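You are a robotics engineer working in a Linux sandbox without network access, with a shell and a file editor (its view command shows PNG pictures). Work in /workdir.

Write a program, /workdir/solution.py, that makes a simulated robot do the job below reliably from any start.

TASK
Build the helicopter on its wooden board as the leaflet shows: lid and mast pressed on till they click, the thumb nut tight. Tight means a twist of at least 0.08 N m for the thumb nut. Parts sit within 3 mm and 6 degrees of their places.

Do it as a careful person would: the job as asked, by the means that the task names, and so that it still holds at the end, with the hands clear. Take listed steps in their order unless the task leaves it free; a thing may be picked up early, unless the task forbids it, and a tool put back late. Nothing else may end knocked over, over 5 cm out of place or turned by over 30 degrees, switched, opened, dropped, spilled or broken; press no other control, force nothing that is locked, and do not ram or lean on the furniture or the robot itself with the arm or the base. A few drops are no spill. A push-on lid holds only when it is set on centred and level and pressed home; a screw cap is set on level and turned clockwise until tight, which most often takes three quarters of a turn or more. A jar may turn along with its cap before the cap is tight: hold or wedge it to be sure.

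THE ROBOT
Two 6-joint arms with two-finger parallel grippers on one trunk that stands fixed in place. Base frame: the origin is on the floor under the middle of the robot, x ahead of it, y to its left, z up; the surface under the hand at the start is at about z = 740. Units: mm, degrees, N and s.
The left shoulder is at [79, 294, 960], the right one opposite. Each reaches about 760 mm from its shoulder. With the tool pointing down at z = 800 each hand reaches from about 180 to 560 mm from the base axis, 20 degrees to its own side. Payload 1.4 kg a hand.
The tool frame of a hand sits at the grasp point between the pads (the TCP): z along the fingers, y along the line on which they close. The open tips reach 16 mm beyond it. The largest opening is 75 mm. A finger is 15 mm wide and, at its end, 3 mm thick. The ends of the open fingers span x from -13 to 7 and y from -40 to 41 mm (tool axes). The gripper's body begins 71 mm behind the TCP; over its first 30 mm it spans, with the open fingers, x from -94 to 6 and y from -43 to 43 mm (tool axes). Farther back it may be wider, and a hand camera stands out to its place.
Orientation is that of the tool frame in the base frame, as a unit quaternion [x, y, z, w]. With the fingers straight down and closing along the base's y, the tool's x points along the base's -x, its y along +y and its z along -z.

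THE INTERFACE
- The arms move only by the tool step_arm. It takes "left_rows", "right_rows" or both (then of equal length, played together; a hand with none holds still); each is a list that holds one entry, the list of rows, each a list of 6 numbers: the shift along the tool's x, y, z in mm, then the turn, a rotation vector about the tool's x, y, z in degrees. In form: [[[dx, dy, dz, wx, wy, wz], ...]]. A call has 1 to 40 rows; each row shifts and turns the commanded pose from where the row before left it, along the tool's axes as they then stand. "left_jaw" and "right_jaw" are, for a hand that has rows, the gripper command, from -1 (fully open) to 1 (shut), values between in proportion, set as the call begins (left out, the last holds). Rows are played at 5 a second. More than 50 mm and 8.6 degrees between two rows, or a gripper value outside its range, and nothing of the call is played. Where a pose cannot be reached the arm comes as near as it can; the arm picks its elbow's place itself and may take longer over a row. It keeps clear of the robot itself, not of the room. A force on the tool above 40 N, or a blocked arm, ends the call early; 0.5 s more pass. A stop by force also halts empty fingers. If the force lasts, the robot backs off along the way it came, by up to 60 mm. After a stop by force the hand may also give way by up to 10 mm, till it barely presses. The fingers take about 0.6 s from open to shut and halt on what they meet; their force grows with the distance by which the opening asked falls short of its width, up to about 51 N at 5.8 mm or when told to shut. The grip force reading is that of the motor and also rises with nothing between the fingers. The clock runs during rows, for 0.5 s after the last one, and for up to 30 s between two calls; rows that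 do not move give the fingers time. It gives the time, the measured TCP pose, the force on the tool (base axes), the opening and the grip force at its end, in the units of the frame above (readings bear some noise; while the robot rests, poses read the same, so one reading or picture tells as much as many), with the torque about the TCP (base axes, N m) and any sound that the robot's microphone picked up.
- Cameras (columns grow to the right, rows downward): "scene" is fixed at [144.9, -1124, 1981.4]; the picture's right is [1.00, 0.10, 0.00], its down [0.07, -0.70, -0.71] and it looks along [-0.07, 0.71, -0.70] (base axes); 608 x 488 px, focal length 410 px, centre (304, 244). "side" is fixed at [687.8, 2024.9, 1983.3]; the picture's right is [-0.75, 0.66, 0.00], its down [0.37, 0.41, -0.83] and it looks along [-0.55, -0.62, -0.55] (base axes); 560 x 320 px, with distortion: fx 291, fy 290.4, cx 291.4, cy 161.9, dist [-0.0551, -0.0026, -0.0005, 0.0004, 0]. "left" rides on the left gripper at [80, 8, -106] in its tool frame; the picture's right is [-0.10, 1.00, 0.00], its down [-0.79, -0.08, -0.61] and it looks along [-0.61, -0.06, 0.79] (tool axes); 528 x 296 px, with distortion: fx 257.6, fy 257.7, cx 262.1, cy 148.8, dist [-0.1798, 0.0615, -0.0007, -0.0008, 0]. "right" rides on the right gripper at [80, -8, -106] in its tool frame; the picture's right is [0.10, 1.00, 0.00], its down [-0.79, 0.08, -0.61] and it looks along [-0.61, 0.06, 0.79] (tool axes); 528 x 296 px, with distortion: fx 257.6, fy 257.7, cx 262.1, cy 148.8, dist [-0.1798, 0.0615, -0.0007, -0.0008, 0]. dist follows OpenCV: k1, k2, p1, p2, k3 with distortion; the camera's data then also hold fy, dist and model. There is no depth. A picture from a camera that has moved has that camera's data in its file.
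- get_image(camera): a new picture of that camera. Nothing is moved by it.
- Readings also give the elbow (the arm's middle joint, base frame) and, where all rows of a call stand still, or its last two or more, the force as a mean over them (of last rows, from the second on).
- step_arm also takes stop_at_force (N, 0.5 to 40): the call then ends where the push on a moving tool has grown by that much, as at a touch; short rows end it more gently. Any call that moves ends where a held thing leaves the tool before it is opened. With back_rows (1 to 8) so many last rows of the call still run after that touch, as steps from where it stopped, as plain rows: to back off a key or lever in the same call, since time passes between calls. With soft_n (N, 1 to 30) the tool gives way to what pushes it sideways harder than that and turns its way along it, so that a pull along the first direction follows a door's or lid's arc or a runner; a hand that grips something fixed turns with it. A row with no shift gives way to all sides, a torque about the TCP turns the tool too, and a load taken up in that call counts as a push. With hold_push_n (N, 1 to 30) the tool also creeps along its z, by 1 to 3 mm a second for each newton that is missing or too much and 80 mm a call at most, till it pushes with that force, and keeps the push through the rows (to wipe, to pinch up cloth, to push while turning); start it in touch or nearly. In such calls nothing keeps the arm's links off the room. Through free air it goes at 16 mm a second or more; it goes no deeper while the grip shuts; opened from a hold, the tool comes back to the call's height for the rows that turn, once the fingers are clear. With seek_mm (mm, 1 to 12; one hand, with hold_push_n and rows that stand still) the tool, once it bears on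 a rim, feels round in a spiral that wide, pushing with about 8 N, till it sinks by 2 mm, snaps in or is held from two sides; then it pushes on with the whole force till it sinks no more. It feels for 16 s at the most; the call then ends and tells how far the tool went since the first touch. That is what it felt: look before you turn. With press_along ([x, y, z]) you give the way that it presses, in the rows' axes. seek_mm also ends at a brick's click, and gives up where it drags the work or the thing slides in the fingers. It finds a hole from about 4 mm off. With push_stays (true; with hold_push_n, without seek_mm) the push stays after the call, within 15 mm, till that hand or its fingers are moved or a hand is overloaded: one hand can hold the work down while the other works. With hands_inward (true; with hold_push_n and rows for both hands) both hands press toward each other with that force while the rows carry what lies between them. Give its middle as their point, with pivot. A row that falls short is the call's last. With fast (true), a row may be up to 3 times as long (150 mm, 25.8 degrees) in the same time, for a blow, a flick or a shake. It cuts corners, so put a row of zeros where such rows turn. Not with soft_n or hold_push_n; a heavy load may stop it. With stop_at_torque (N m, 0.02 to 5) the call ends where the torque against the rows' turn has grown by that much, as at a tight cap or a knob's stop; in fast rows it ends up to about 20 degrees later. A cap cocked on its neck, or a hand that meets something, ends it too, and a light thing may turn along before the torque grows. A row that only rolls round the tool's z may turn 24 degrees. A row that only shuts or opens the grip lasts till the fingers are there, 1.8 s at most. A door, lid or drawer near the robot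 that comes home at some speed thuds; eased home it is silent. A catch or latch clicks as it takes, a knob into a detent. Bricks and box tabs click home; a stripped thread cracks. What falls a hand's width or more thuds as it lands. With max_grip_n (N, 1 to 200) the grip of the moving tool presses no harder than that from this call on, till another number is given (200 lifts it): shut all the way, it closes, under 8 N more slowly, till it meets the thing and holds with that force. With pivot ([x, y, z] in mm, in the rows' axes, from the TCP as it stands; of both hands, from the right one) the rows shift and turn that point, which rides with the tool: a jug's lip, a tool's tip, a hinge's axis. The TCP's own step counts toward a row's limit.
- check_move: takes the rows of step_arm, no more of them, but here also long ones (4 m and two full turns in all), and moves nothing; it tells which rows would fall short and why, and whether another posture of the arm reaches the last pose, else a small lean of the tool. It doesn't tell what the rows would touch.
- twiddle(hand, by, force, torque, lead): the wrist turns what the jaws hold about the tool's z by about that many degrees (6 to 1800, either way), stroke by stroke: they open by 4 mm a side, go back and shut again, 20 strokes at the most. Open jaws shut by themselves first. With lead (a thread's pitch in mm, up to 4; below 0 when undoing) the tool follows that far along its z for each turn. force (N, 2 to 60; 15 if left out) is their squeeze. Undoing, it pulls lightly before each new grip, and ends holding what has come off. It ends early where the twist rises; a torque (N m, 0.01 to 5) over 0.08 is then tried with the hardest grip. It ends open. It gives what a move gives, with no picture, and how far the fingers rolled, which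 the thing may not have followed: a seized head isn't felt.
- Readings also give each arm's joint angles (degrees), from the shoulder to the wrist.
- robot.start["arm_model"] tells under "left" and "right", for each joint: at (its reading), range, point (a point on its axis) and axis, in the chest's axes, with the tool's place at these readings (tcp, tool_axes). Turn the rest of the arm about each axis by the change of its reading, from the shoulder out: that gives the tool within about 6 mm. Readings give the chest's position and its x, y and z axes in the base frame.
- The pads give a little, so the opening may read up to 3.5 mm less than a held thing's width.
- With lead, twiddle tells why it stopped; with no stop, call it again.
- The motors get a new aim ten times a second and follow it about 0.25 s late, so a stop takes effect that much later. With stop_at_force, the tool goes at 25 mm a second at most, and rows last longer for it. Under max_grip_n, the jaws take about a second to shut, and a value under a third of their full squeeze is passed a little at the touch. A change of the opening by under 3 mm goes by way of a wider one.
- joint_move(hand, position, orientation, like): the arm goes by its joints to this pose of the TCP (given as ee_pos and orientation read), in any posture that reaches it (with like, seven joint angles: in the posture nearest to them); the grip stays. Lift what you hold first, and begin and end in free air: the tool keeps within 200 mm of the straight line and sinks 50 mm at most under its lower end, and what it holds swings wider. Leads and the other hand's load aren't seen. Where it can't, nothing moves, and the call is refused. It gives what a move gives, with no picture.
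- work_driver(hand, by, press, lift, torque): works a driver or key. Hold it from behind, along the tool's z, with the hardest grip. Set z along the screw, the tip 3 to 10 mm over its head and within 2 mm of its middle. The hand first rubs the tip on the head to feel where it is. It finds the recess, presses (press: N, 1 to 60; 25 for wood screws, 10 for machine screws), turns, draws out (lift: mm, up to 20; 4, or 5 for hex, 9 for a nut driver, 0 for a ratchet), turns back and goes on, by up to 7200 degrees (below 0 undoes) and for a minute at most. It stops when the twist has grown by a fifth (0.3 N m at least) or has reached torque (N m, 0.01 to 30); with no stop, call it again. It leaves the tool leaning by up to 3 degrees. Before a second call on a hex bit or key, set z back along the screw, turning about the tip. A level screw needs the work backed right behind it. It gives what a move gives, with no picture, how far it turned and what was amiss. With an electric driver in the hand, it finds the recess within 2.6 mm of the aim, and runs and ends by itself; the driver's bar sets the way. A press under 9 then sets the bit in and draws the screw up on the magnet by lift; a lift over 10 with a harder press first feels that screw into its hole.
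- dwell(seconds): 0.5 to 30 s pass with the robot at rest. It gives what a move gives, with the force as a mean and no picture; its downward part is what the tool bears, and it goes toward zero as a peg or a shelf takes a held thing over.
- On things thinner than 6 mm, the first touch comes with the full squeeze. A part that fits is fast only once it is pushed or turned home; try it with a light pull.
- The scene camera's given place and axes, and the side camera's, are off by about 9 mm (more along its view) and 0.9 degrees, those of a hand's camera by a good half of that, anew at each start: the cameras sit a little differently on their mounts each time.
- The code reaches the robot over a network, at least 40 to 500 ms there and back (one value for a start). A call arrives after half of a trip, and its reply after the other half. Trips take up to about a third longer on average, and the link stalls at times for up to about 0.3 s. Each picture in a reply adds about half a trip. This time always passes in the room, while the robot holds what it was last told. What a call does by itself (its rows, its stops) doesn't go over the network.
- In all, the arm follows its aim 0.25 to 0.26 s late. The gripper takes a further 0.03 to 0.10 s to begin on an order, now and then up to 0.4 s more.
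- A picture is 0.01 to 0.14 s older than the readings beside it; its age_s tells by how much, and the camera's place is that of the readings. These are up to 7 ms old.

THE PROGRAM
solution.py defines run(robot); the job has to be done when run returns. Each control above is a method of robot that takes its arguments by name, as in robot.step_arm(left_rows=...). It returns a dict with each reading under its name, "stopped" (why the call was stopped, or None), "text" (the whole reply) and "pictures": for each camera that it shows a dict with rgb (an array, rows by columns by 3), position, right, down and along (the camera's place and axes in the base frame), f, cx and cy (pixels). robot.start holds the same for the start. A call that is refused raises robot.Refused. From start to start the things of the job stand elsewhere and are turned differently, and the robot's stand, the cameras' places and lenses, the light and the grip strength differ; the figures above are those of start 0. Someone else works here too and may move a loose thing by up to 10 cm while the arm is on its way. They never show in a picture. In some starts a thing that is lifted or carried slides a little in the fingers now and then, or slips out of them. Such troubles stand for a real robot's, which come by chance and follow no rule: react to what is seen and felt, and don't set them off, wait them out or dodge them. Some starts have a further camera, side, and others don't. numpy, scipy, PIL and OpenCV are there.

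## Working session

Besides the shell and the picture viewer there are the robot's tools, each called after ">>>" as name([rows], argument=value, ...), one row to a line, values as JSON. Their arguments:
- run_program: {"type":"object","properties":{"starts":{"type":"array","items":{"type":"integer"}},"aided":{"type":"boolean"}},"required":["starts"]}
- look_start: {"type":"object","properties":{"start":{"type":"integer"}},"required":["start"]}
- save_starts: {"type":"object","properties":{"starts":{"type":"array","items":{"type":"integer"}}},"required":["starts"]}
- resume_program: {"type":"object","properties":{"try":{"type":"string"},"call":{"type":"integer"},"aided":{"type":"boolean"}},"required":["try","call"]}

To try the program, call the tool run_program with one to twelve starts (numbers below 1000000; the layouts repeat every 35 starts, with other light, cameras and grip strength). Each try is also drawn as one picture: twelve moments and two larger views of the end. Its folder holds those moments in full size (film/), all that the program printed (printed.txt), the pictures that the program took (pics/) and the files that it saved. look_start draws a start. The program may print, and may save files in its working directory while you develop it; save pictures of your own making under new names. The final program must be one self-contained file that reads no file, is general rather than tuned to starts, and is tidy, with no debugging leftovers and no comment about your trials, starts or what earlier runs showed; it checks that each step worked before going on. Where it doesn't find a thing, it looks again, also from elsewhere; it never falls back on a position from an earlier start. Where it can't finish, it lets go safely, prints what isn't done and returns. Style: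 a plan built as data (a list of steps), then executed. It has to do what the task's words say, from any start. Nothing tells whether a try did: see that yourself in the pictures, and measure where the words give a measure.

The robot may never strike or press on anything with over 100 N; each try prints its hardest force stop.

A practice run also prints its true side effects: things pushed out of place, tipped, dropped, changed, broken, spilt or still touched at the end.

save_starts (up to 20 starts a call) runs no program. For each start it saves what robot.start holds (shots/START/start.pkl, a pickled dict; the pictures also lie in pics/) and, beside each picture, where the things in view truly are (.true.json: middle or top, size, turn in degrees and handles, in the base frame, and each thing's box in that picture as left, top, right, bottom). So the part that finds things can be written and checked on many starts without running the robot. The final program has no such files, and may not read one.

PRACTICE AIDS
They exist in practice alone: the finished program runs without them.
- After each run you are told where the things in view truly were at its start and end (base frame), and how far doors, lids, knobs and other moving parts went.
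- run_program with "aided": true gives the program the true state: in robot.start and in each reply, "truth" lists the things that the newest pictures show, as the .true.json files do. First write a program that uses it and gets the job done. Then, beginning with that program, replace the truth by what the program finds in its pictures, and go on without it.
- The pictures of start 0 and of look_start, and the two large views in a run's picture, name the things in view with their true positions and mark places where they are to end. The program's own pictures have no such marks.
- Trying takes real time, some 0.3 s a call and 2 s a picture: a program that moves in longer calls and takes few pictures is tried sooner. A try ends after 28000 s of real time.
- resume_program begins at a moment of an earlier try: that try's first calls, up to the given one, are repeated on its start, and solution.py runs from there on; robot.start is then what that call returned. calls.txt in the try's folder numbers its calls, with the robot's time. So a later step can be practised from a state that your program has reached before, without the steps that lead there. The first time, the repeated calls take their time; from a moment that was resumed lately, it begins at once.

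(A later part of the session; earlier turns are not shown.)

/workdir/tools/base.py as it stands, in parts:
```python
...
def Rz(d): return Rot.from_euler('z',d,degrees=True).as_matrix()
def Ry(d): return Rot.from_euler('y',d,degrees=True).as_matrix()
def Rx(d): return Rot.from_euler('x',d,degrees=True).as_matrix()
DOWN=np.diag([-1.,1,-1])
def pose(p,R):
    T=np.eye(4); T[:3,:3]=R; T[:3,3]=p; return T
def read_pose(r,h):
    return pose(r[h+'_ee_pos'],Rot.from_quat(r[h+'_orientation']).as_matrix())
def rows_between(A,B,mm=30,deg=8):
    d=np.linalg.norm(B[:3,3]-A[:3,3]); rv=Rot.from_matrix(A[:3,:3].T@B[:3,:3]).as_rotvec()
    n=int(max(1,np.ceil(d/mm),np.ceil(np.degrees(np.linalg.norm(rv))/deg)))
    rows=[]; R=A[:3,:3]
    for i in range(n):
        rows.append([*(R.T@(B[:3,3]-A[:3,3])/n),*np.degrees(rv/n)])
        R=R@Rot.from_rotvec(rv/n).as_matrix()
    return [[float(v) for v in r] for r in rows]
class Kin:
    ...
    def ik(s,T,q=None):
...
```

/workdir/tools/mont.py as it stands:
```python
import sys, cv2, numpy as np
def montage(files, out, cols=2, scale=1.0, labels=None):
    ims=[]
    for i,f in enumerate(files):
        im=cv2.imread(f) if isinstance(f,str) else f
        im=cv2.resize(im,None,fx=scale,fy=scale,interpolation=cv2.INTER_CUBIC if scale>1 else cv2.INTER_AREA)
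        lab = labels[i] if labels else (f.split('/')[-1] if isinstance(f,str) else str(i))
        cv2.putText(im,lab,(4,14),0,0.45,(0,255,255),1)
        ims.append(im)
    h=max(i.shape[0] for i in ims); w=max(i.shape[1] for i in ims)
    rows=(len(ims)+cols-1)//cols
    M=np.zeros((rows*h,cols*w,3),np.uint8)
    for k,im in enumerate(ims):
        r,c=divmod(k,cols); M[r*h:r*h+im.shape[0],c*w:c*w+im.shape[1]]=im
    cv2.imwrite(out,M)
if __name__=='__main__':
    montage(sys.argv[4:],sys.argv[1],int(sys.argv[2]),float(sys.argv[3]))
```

View /workdir/tmp/m.png

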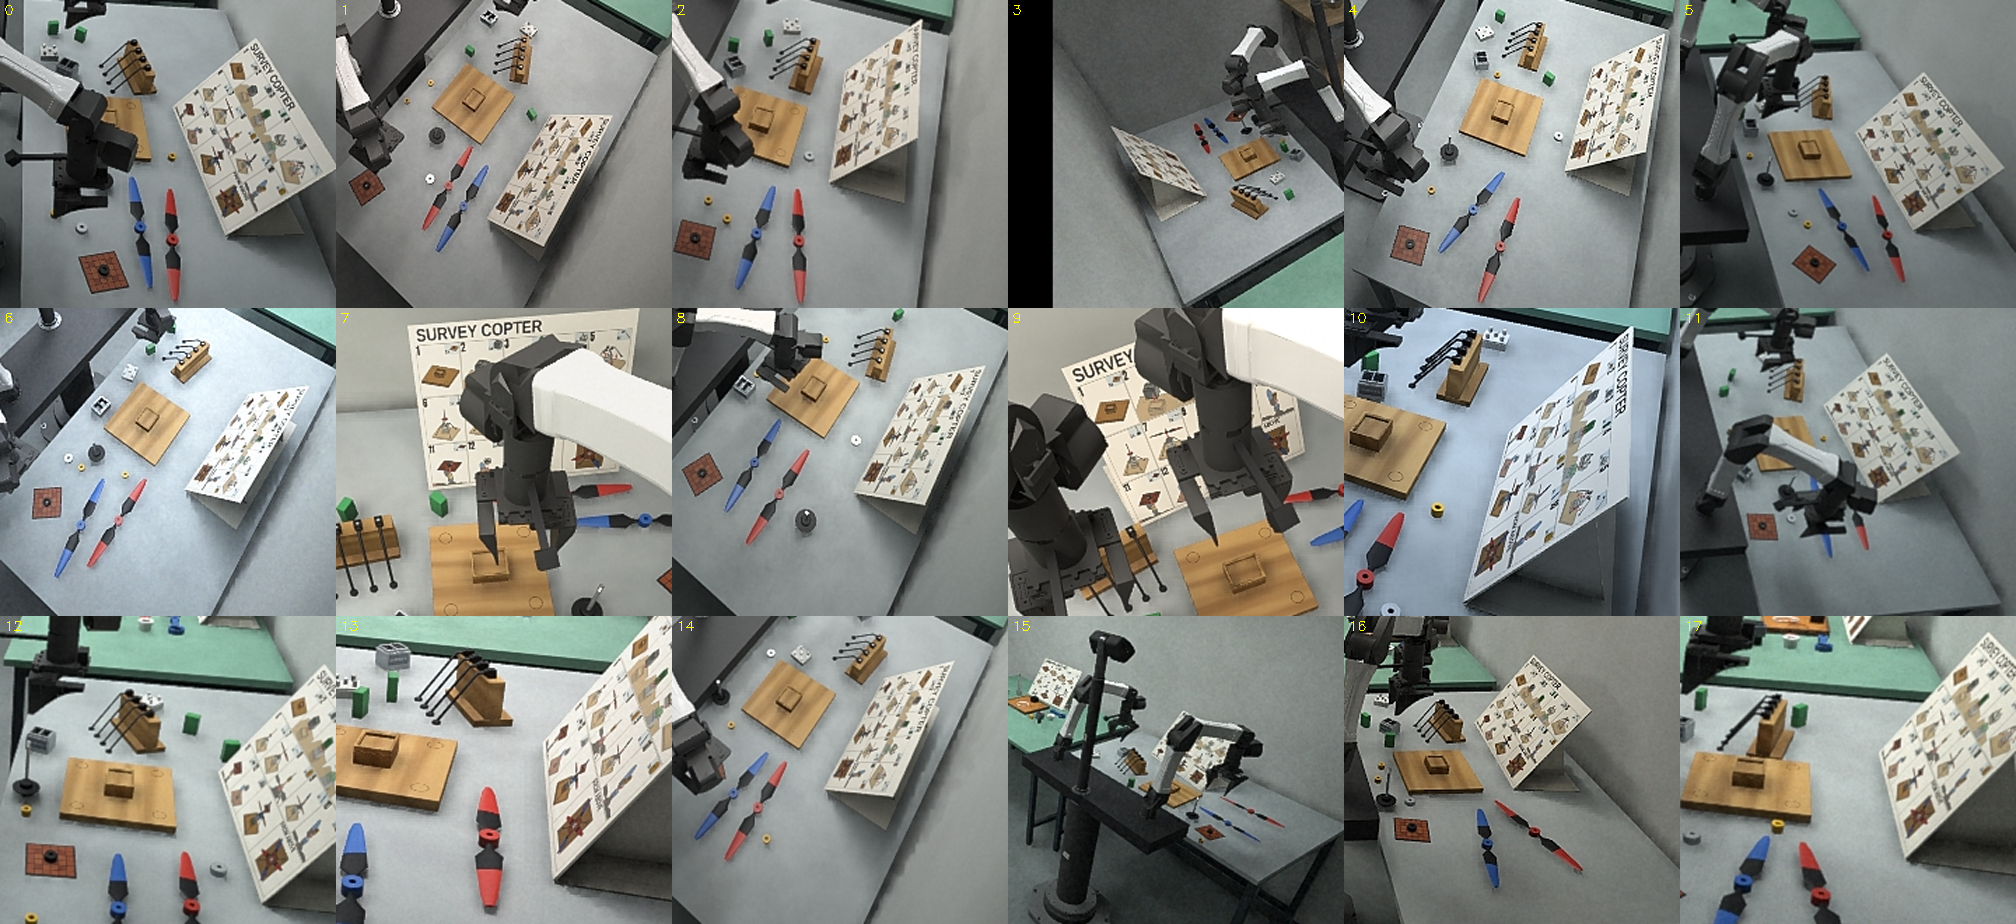

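View /workdir/runs/004_start0/film.png

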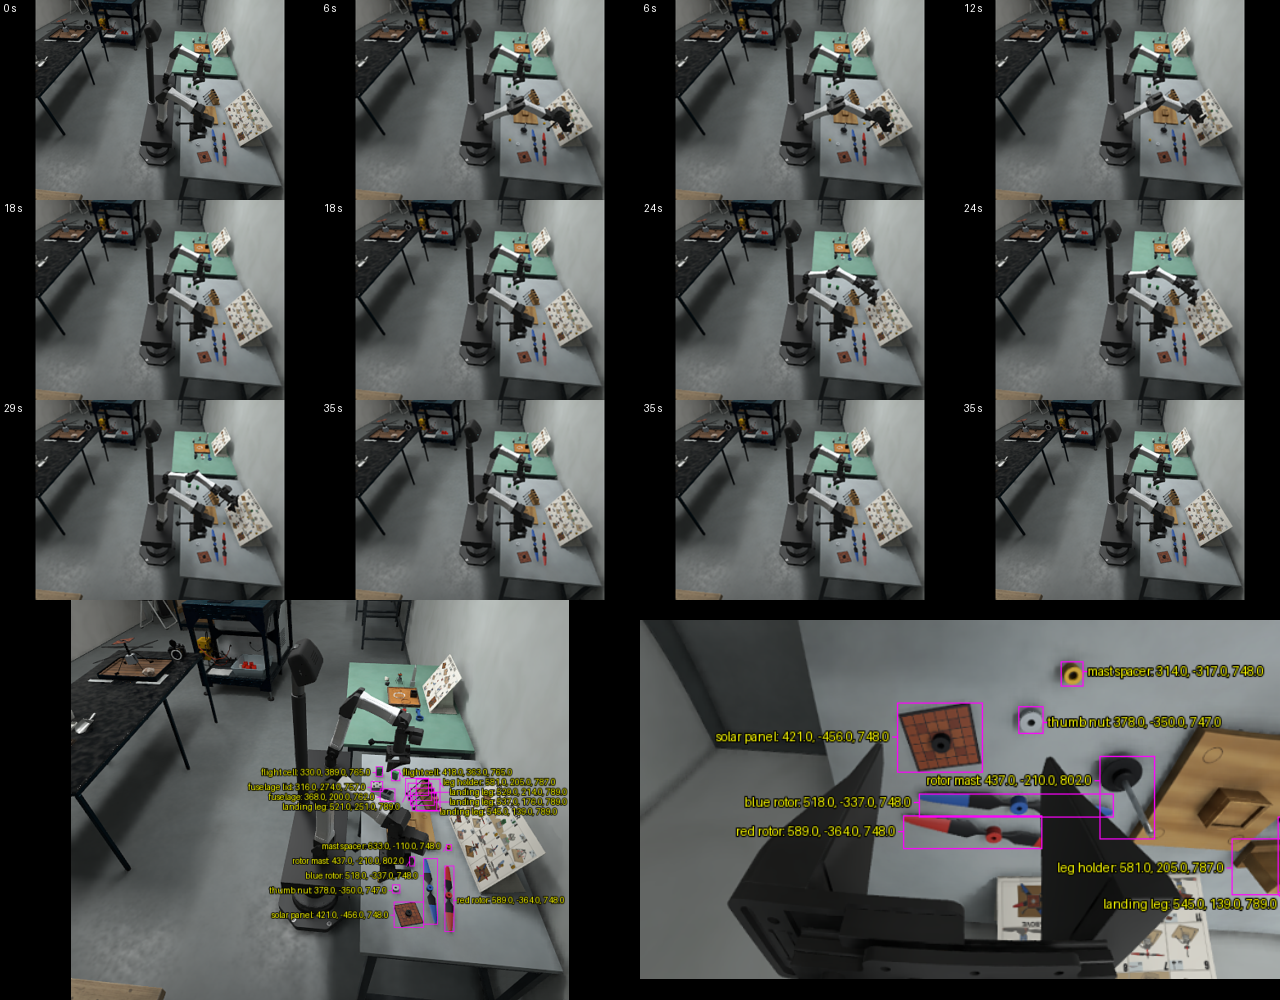

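```bash
cd /workdir && cat > tmp/explore.py <<'E'
import os
def run(robot):
    st=robot.start
    print(st['truth'][:3] if isinstance(st['truth'],list) else st['truth'])
    cmd={h:read_pose(st,h) for h in ('left','right')}
    K={h:Kin(st,h) for h in cmd}
    log=[]
    def go(h,T,**kw):
        rows=rows_between(cmd[h],T)
        r=robot.step_arm(**{h+'_rows':[rows]},**kw)
        cmd[h]=T
        if r['stopped']: print(h,np.round(T[:3,3]),r[h+'_ee_pos'],r['stopped'])
        return r
    home={h:cmd[h].copy() for h in cmd}
    def look(h,name,P,dyaw,tilt,dist,off=18,roll=0):
        sy=300 if h=='left' else -300
        yaw=np.degrees(np.arctan2(P[1]-sy,P[0]-60))+dyaw
        R=Rz(yaw)@Ry(-tilt)@Rx(roll)@DOWN
        loc=np.array([80,0,-106])+dist*np.array([-np.sin(np.radians(off)),0,np.cos(np.radians(off))])
        T=pose(np.array(P)-R@loc,R)
        q,e=K[h].ik(T)
        if e>1 or q[2]<12: print('skip',name,dyaw,tilt); return
        r=go(h,T)
        p=robot.get_image(camera=h)
        log.append(dict(h=h,name=name,cmd=T,r=r,p=p))
    for dy in (-60,0,60): look('left','fus',[368,200,784],dy,0,155)
    for dy in (-60,0,60): look('left','lid',[316,274,765],dy,0,172)
    look('left','fus',[368,200,784],0,30,160,25)
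    look('left','lid',[316,274,765],0,30,190,25)
    go('left',home['left'])
    for dy,t in ((-50,20),(0,20),(50,20),(0,45),(0,60)): look('left','leg',[570,200,835],dy,t,160)
    go('left',home['left'])
    for dy,t,d in ((0,20,220),(30,30,200),(-30,30,200),(0,40,170),(0,20,300)): look('left','board',[465,-20,790],dy,t,d)
    go('left',home['left'])
    for dy,t,d in ((0,0,150),(0,30,150),(0,55,170)): look('right','mast',[437,-210,864],dy,t,d,22)
    go('right',pose([450,-250,960],DOWN))
    for dy,t,d in ((0,10,220),(30,30,200),(-30,30,200),(0,20,300)): look('right','board',[465,-20,790],dy,t,d)
    go('right',home['right'])
    for dy,t in ((0,0),(0,30)):
        look('right','nut',[378,-350,754],dy,t,150)
        look('right','spacer',[314,-317,756],dy,t,150)
        look('right','panel',[421,-456,756],dy,t,165)
    look('right','blue',[518,-337,756],0,10,165)
    look('right','blue',[518,-337,756],0,40,165)
    look('right','blue',[518,-337,756],0,10,230)
    look('right','blue',[518,-400,756],60,20,165)
    go('right',home['right'])
    pickle.dump(log,open('log.pkl','wb'))
E
cat tools/base.py tmp/explore.py > solution.py
```

```text
(no output)
```

>>> run_program(starts=[0], aided=true)

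```text
start 0: the program ran to its end; ended at 94 s after 76 calls; force stops 0; side effects: none; picture: runs/005_start0/film.png
truly, at the start (base frame, mm): fuselage middle [368.0, 200.0, 762.0], turned 150.0 degrees; flight cell middle [418.0, 363.0, 765.0], turned -122.0 degrees; flight cell middle [330.0, 389.0, 765.0], turned -79.0 degrees; landing leg middle [521.0, 251.0, 789.0], turned -168.0 degrees; landing leg middle [529.0, 214.0, 789.0], turned -168.0 degrees; landing leg middle [537.0, 176.0, 789.0], turned -168.0 degrees; landing leg middle [545.0, 139.0, 789.0], turned -168.0 degrees; red rotor middle [589.0, -364.0, 748.0], turned -98.0 degrees; mast spacer middle [633.0, -110.0, 748.0], turned -7.0 degrees; blue rotor middle [518.0, -337.0, 748.0], turned -90.0 degrees; mast spacer middle [314.0, -317.0, 748.0], turned 167.0 degrees; solar panel middle [421.0, -456.0, 748.0], turned 15.0 degrees; fuselage lid middle [316.0, 274.0, 757.0], turned -178.0 degrees; rotor mast middle [437.0, -210.0, 802.0], turned -104.0 degrees; thumb nut middle [378.0, -350.0, 747.0], turned -12.0 degrees; leg holder middle [581.0, 205.0, 787.0], turned -78.0 degrees
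truly, at the end (base frame, mm): fuselage middle [368.0, 200.0, 762.0], turned 150.0 degrees; flight cell middle [418.0, 363.0, 765.0], turned -122.0 degrees; flight cell middle [330.0, 389.0, 765.0], turned -79.0 degrees; landing leg middle [521.0, 251.0, 789.0], turned -168.0 degrees; landing leg middle [529.0, 214.0, 789.0], turned -168.0 degrees; landing leg middle [537.0, 176.0, 789.0], turned -168.0 degrees; landing leg middle [545.0, 139.0, 789.0], turned -168.0 degrees; red rotor middle [589.0, -364.0, 748.0], turned -98.0 degrees; mast spacer middle [633.0, -110.0, 748.0], turned -7.0 degrees; blue rotor middle [518.0, -337.0, 748.0], turned -90.0 degrees; mast spacer middle [314.0, -317.0, 748.0], turned 167.0 degrees; solar panel middle [421.0, -456.0, 748.0], turned 15.0 degrees; fuselage lid middle [316.0, 274.0, 757.0], turned -178.0 degrees; rotor mast middle [437.0, -210.0, 802.0], turned -104.0 degrees; thumb nut middle [378.0, -350.0, 747.0], turned -12.0 degrees; leg holder middle [581.0, 205.0, 787.0], turned -78.0 degrees
[{'name': 'fuselage', 'centre': [368.0, 200.0, 762.0], 'size': [56.0, 46.0, 44.0], 'yaw': 150.0, 'tilt': 0, 'foot_top_z': [740.0, 784.0]}, {'name': 'flight cell', 'centre': [418.0, 363.0, 765.0], 'size': [19.0, 32.0, 50.0], 'yaw': -122.0, 'tilt': 0, 'foot_top_z': [740.0, 790.0]}, {'name': 'flight cell', 'centre': [330.0, 389.0, 765.0], 'size': [19.0, 32.0, 50.0], 'yaw': -79.0, 'tilt': 0, 'foot_top_z': [740.0, 790.0]}]
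```

```bash
ls /workdir/runs
```

```text
002_start1
004_start0
005_start0
```

```bash
cd /workdir && cat > tmp/k.py <<'E'
import sys; sys.path.insert(0,'tools')
from base import *
from mont import montage
L=pickle.load(open('runs/005_start0/log.pkl','rb'))
print([(i,l['name']) for i,l in enumerate(L)]); print(L[0]['p'].keys(), L[0]['p']['text'][:300], L[0]['r'].keys())
ims=[l['p']['pictures'][l['h']]['rgb'][:,:,::-1].copy() for l in L]
montage([i[0:160,150:370] for i in ims[:8]],'tmp/m.png',4,2.3)
montage(ims[8:],'tmp/m2.png',5,0.75,labels=[str(i) for i in range(8,len(L))])
E
python3 tmp/k.py
```

```text
[(0, 'fus'), (1, 'fus'), (2, 'fus'), (3, 'lid'), (4, 'lid'), (5, 'lid'), (6, 'fus'), (7, 'lid'), (8, 'leg'), (9, 'leg'), (10, 'leg'), (11, 'leg'), (12, 'leg'), (13, 'board'), (14, 'board'), (15, 'board'), (16, 'board'), (17, 'board'), (18, 'mast'), (19, 'mast'), (20, 'mast'), (21, 'board'), (22, 'board'), (23, 'board'), (24, 'board'), (25, 'nut'), (26, 'spacer'), (27, 'panel'), (28, 'nut'), (29, 'spacer'), (30, 'panel'), (31, 'blue'), (32, 'blue'), (33, 'blue'), (34, 'blue')]
dict_keys(['stopped', 'text', 'taken', 'truth', 'pictures']) taken dict_keys(['stopped', 'text', 'clock', 'left_ee_pos', 'left_orientation', 'left_ft_force', 'left_moment', 'left_gripper_width', 'left_grasp_force', 'left_joint angles', 'left_elbow', 'right_ee_pos', 'right_orientation', 'right_ft_force', 'right_moment', 'right_gripper_width', 'right_grasp_force', 'right_joint angles', 'right_elbow', "left joints allow a turn about the tool's z of", 'chest position', 'chest axes', 'truth', 'pictures'])
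```

View /workdir/tmp/m.png

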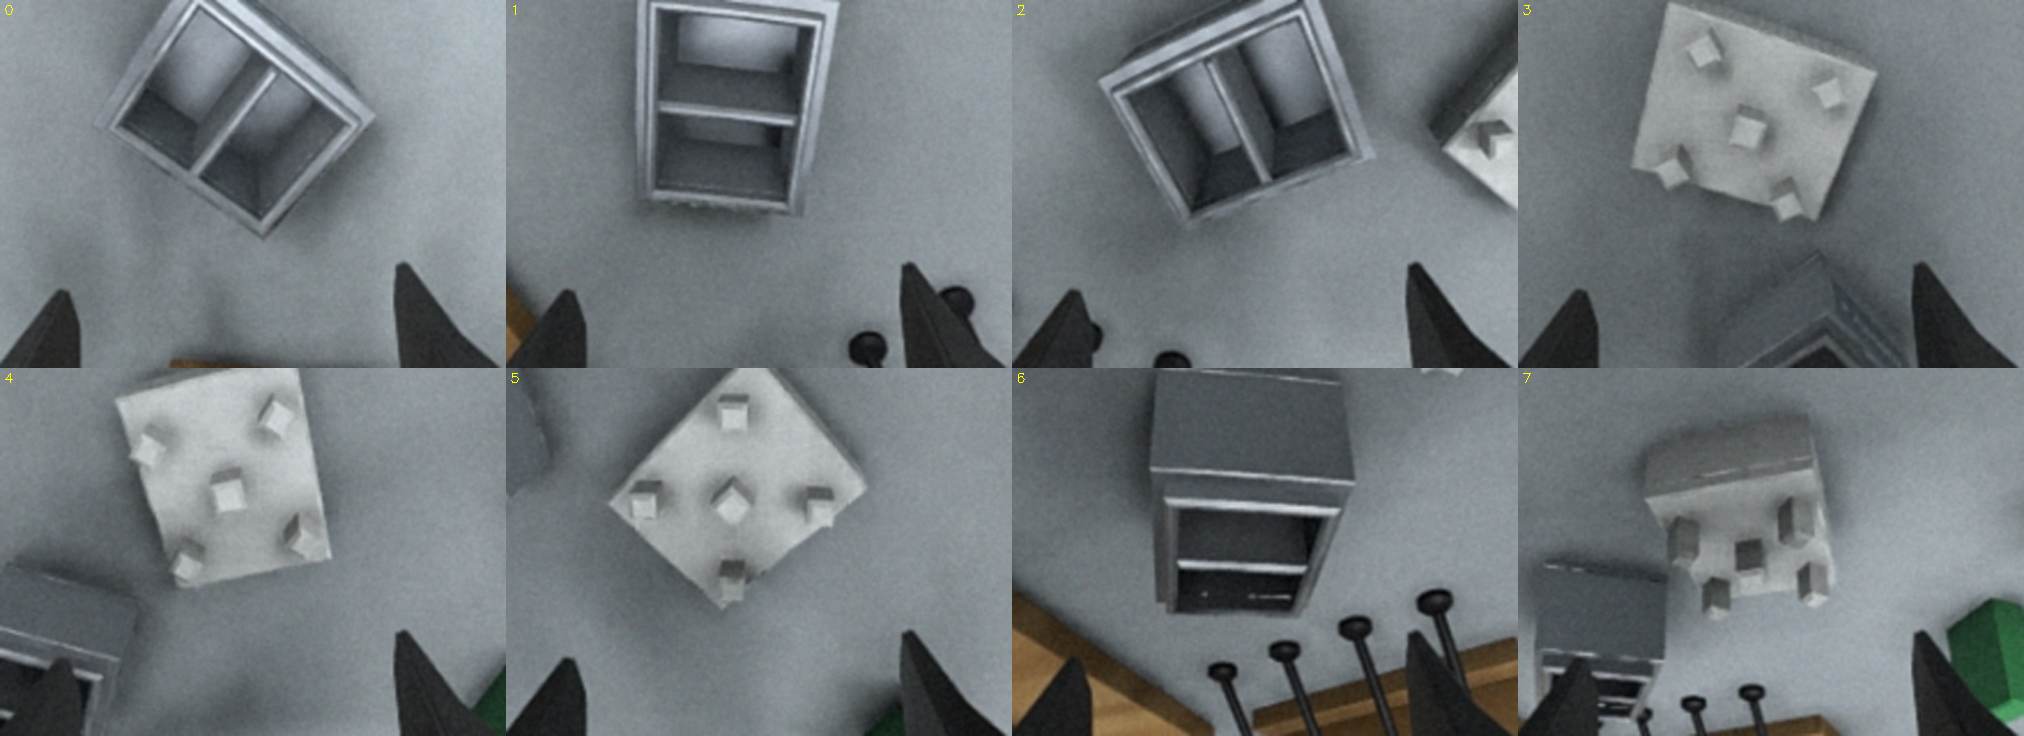

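View /workdir/tmp/m2.png

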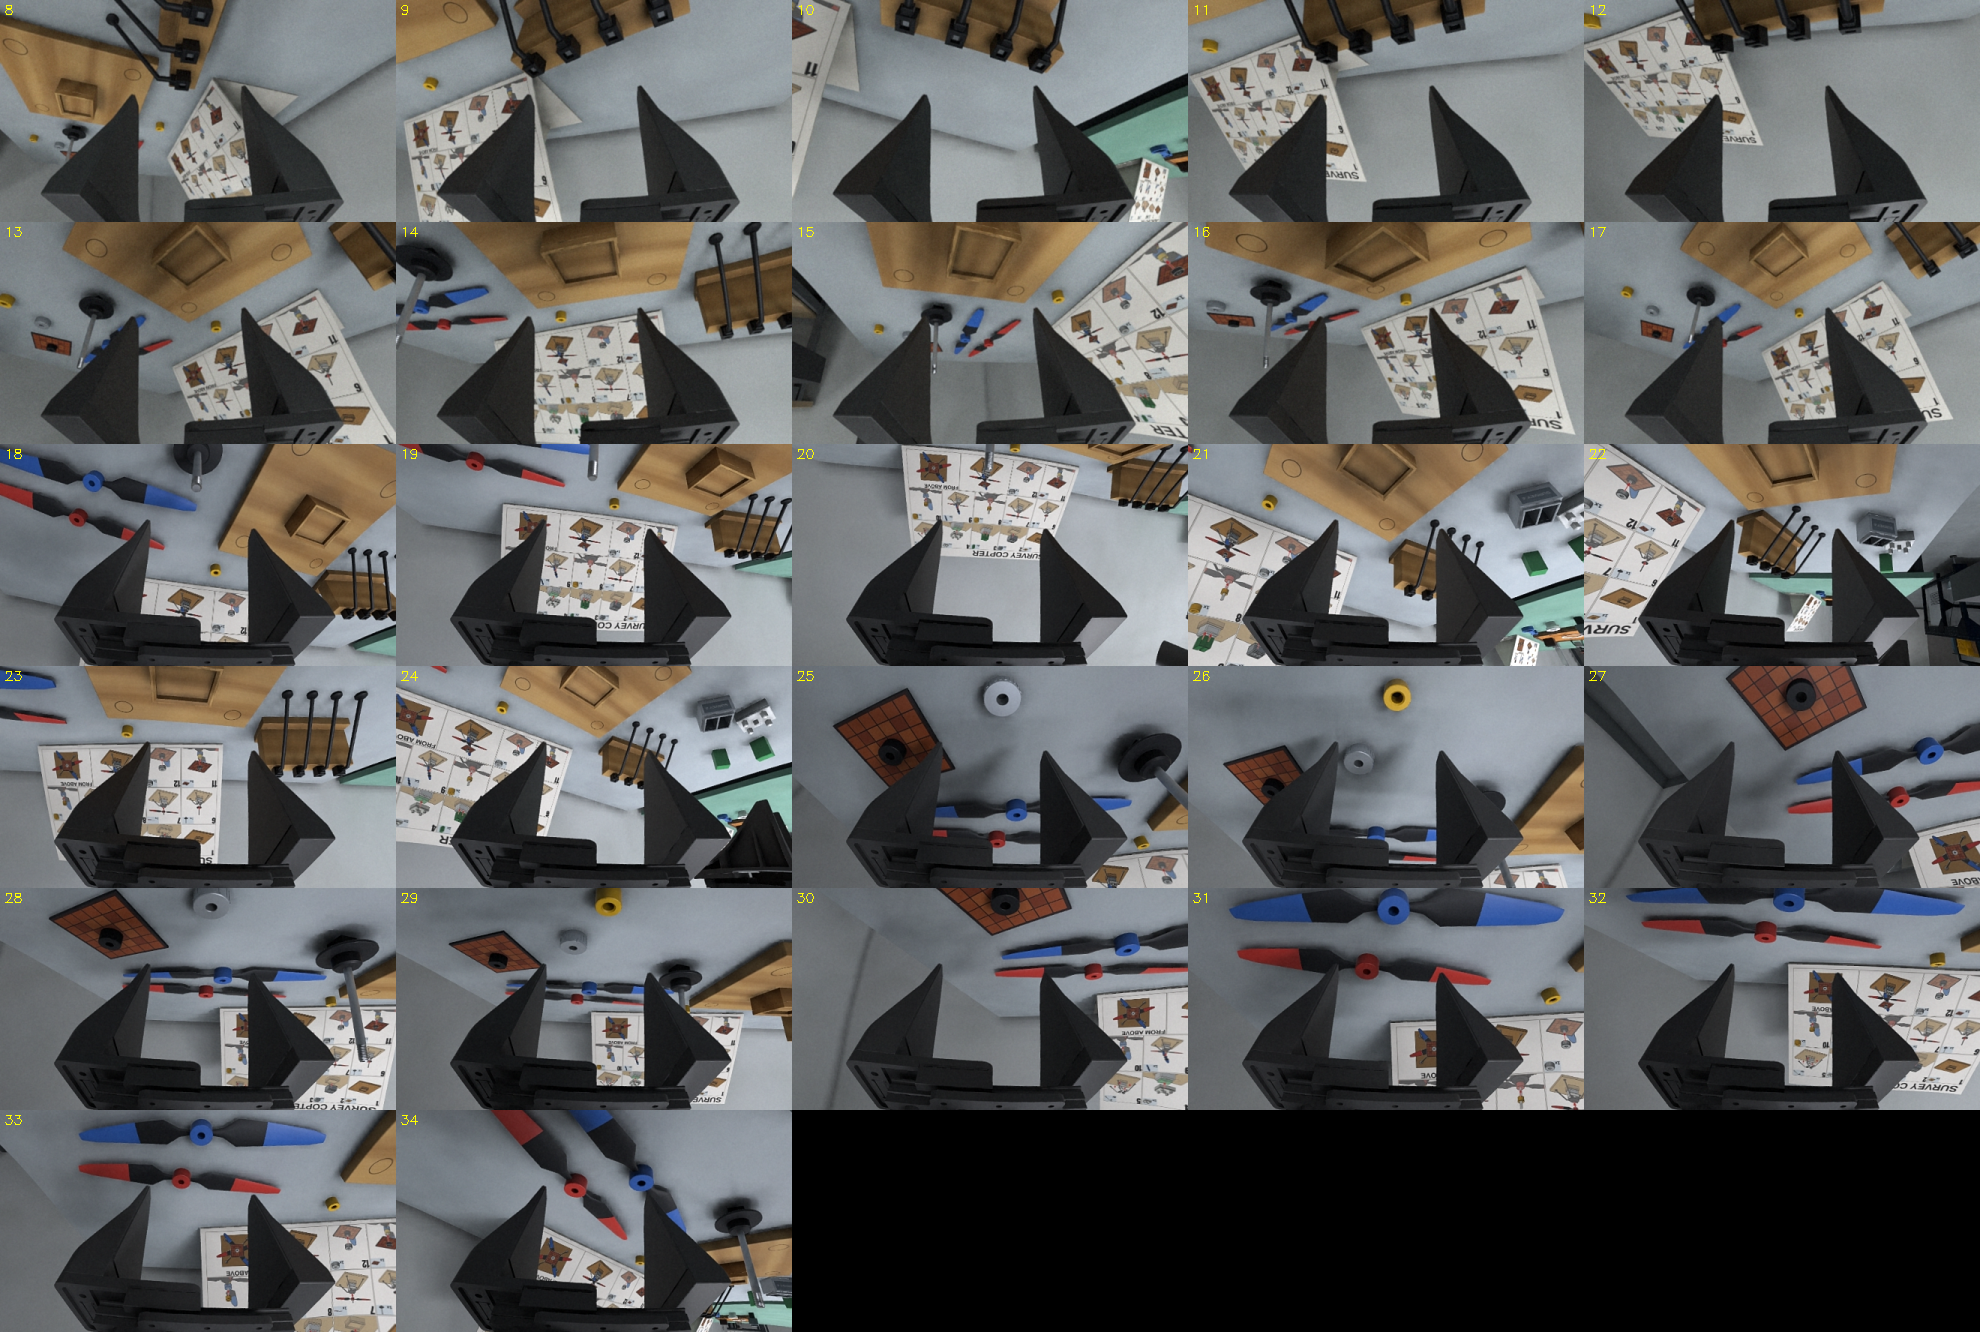

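```bash
cd /workdir && cat > tmp/k.py <<'E'
import sys; sys.path.insert(0,'tools')
from base import *
from mont import montage
L=pickle.load(open('runs/005_start0/log.pkl','rb'))
ims=[l['p']['pictures'][l['h']]['rgb'][:,:,::-1].copy() for l in L]
def g(i,x,y,w=160,h=120,gam=0.6):
    im=cv2.copyMakeBorder(ims[i],100,100,100,100,0)[y+100-h//2:y+100+h//2,x+100-w//2:x+100+w//2]
    return (255*(im/255.)**gam).astype(np.uint8)[::-1,::-1].copy()
C=[g(8,215,70),g(9,220,60),g(10,260,60),g(11,220,50),g(13,125,135),g(14,50,70),g(25,470,140),g(28,465,100),g(28,470,200),g(18,262,50),g(28,270,40),g(31,270,50),g(29,280,40),g(14,250,55),g(21,460,85),g(30,260,40)]
montage(C,'tmp/m.png',4,3.1)
E
python3 tmp/k.py
```

```text
(no output)
```

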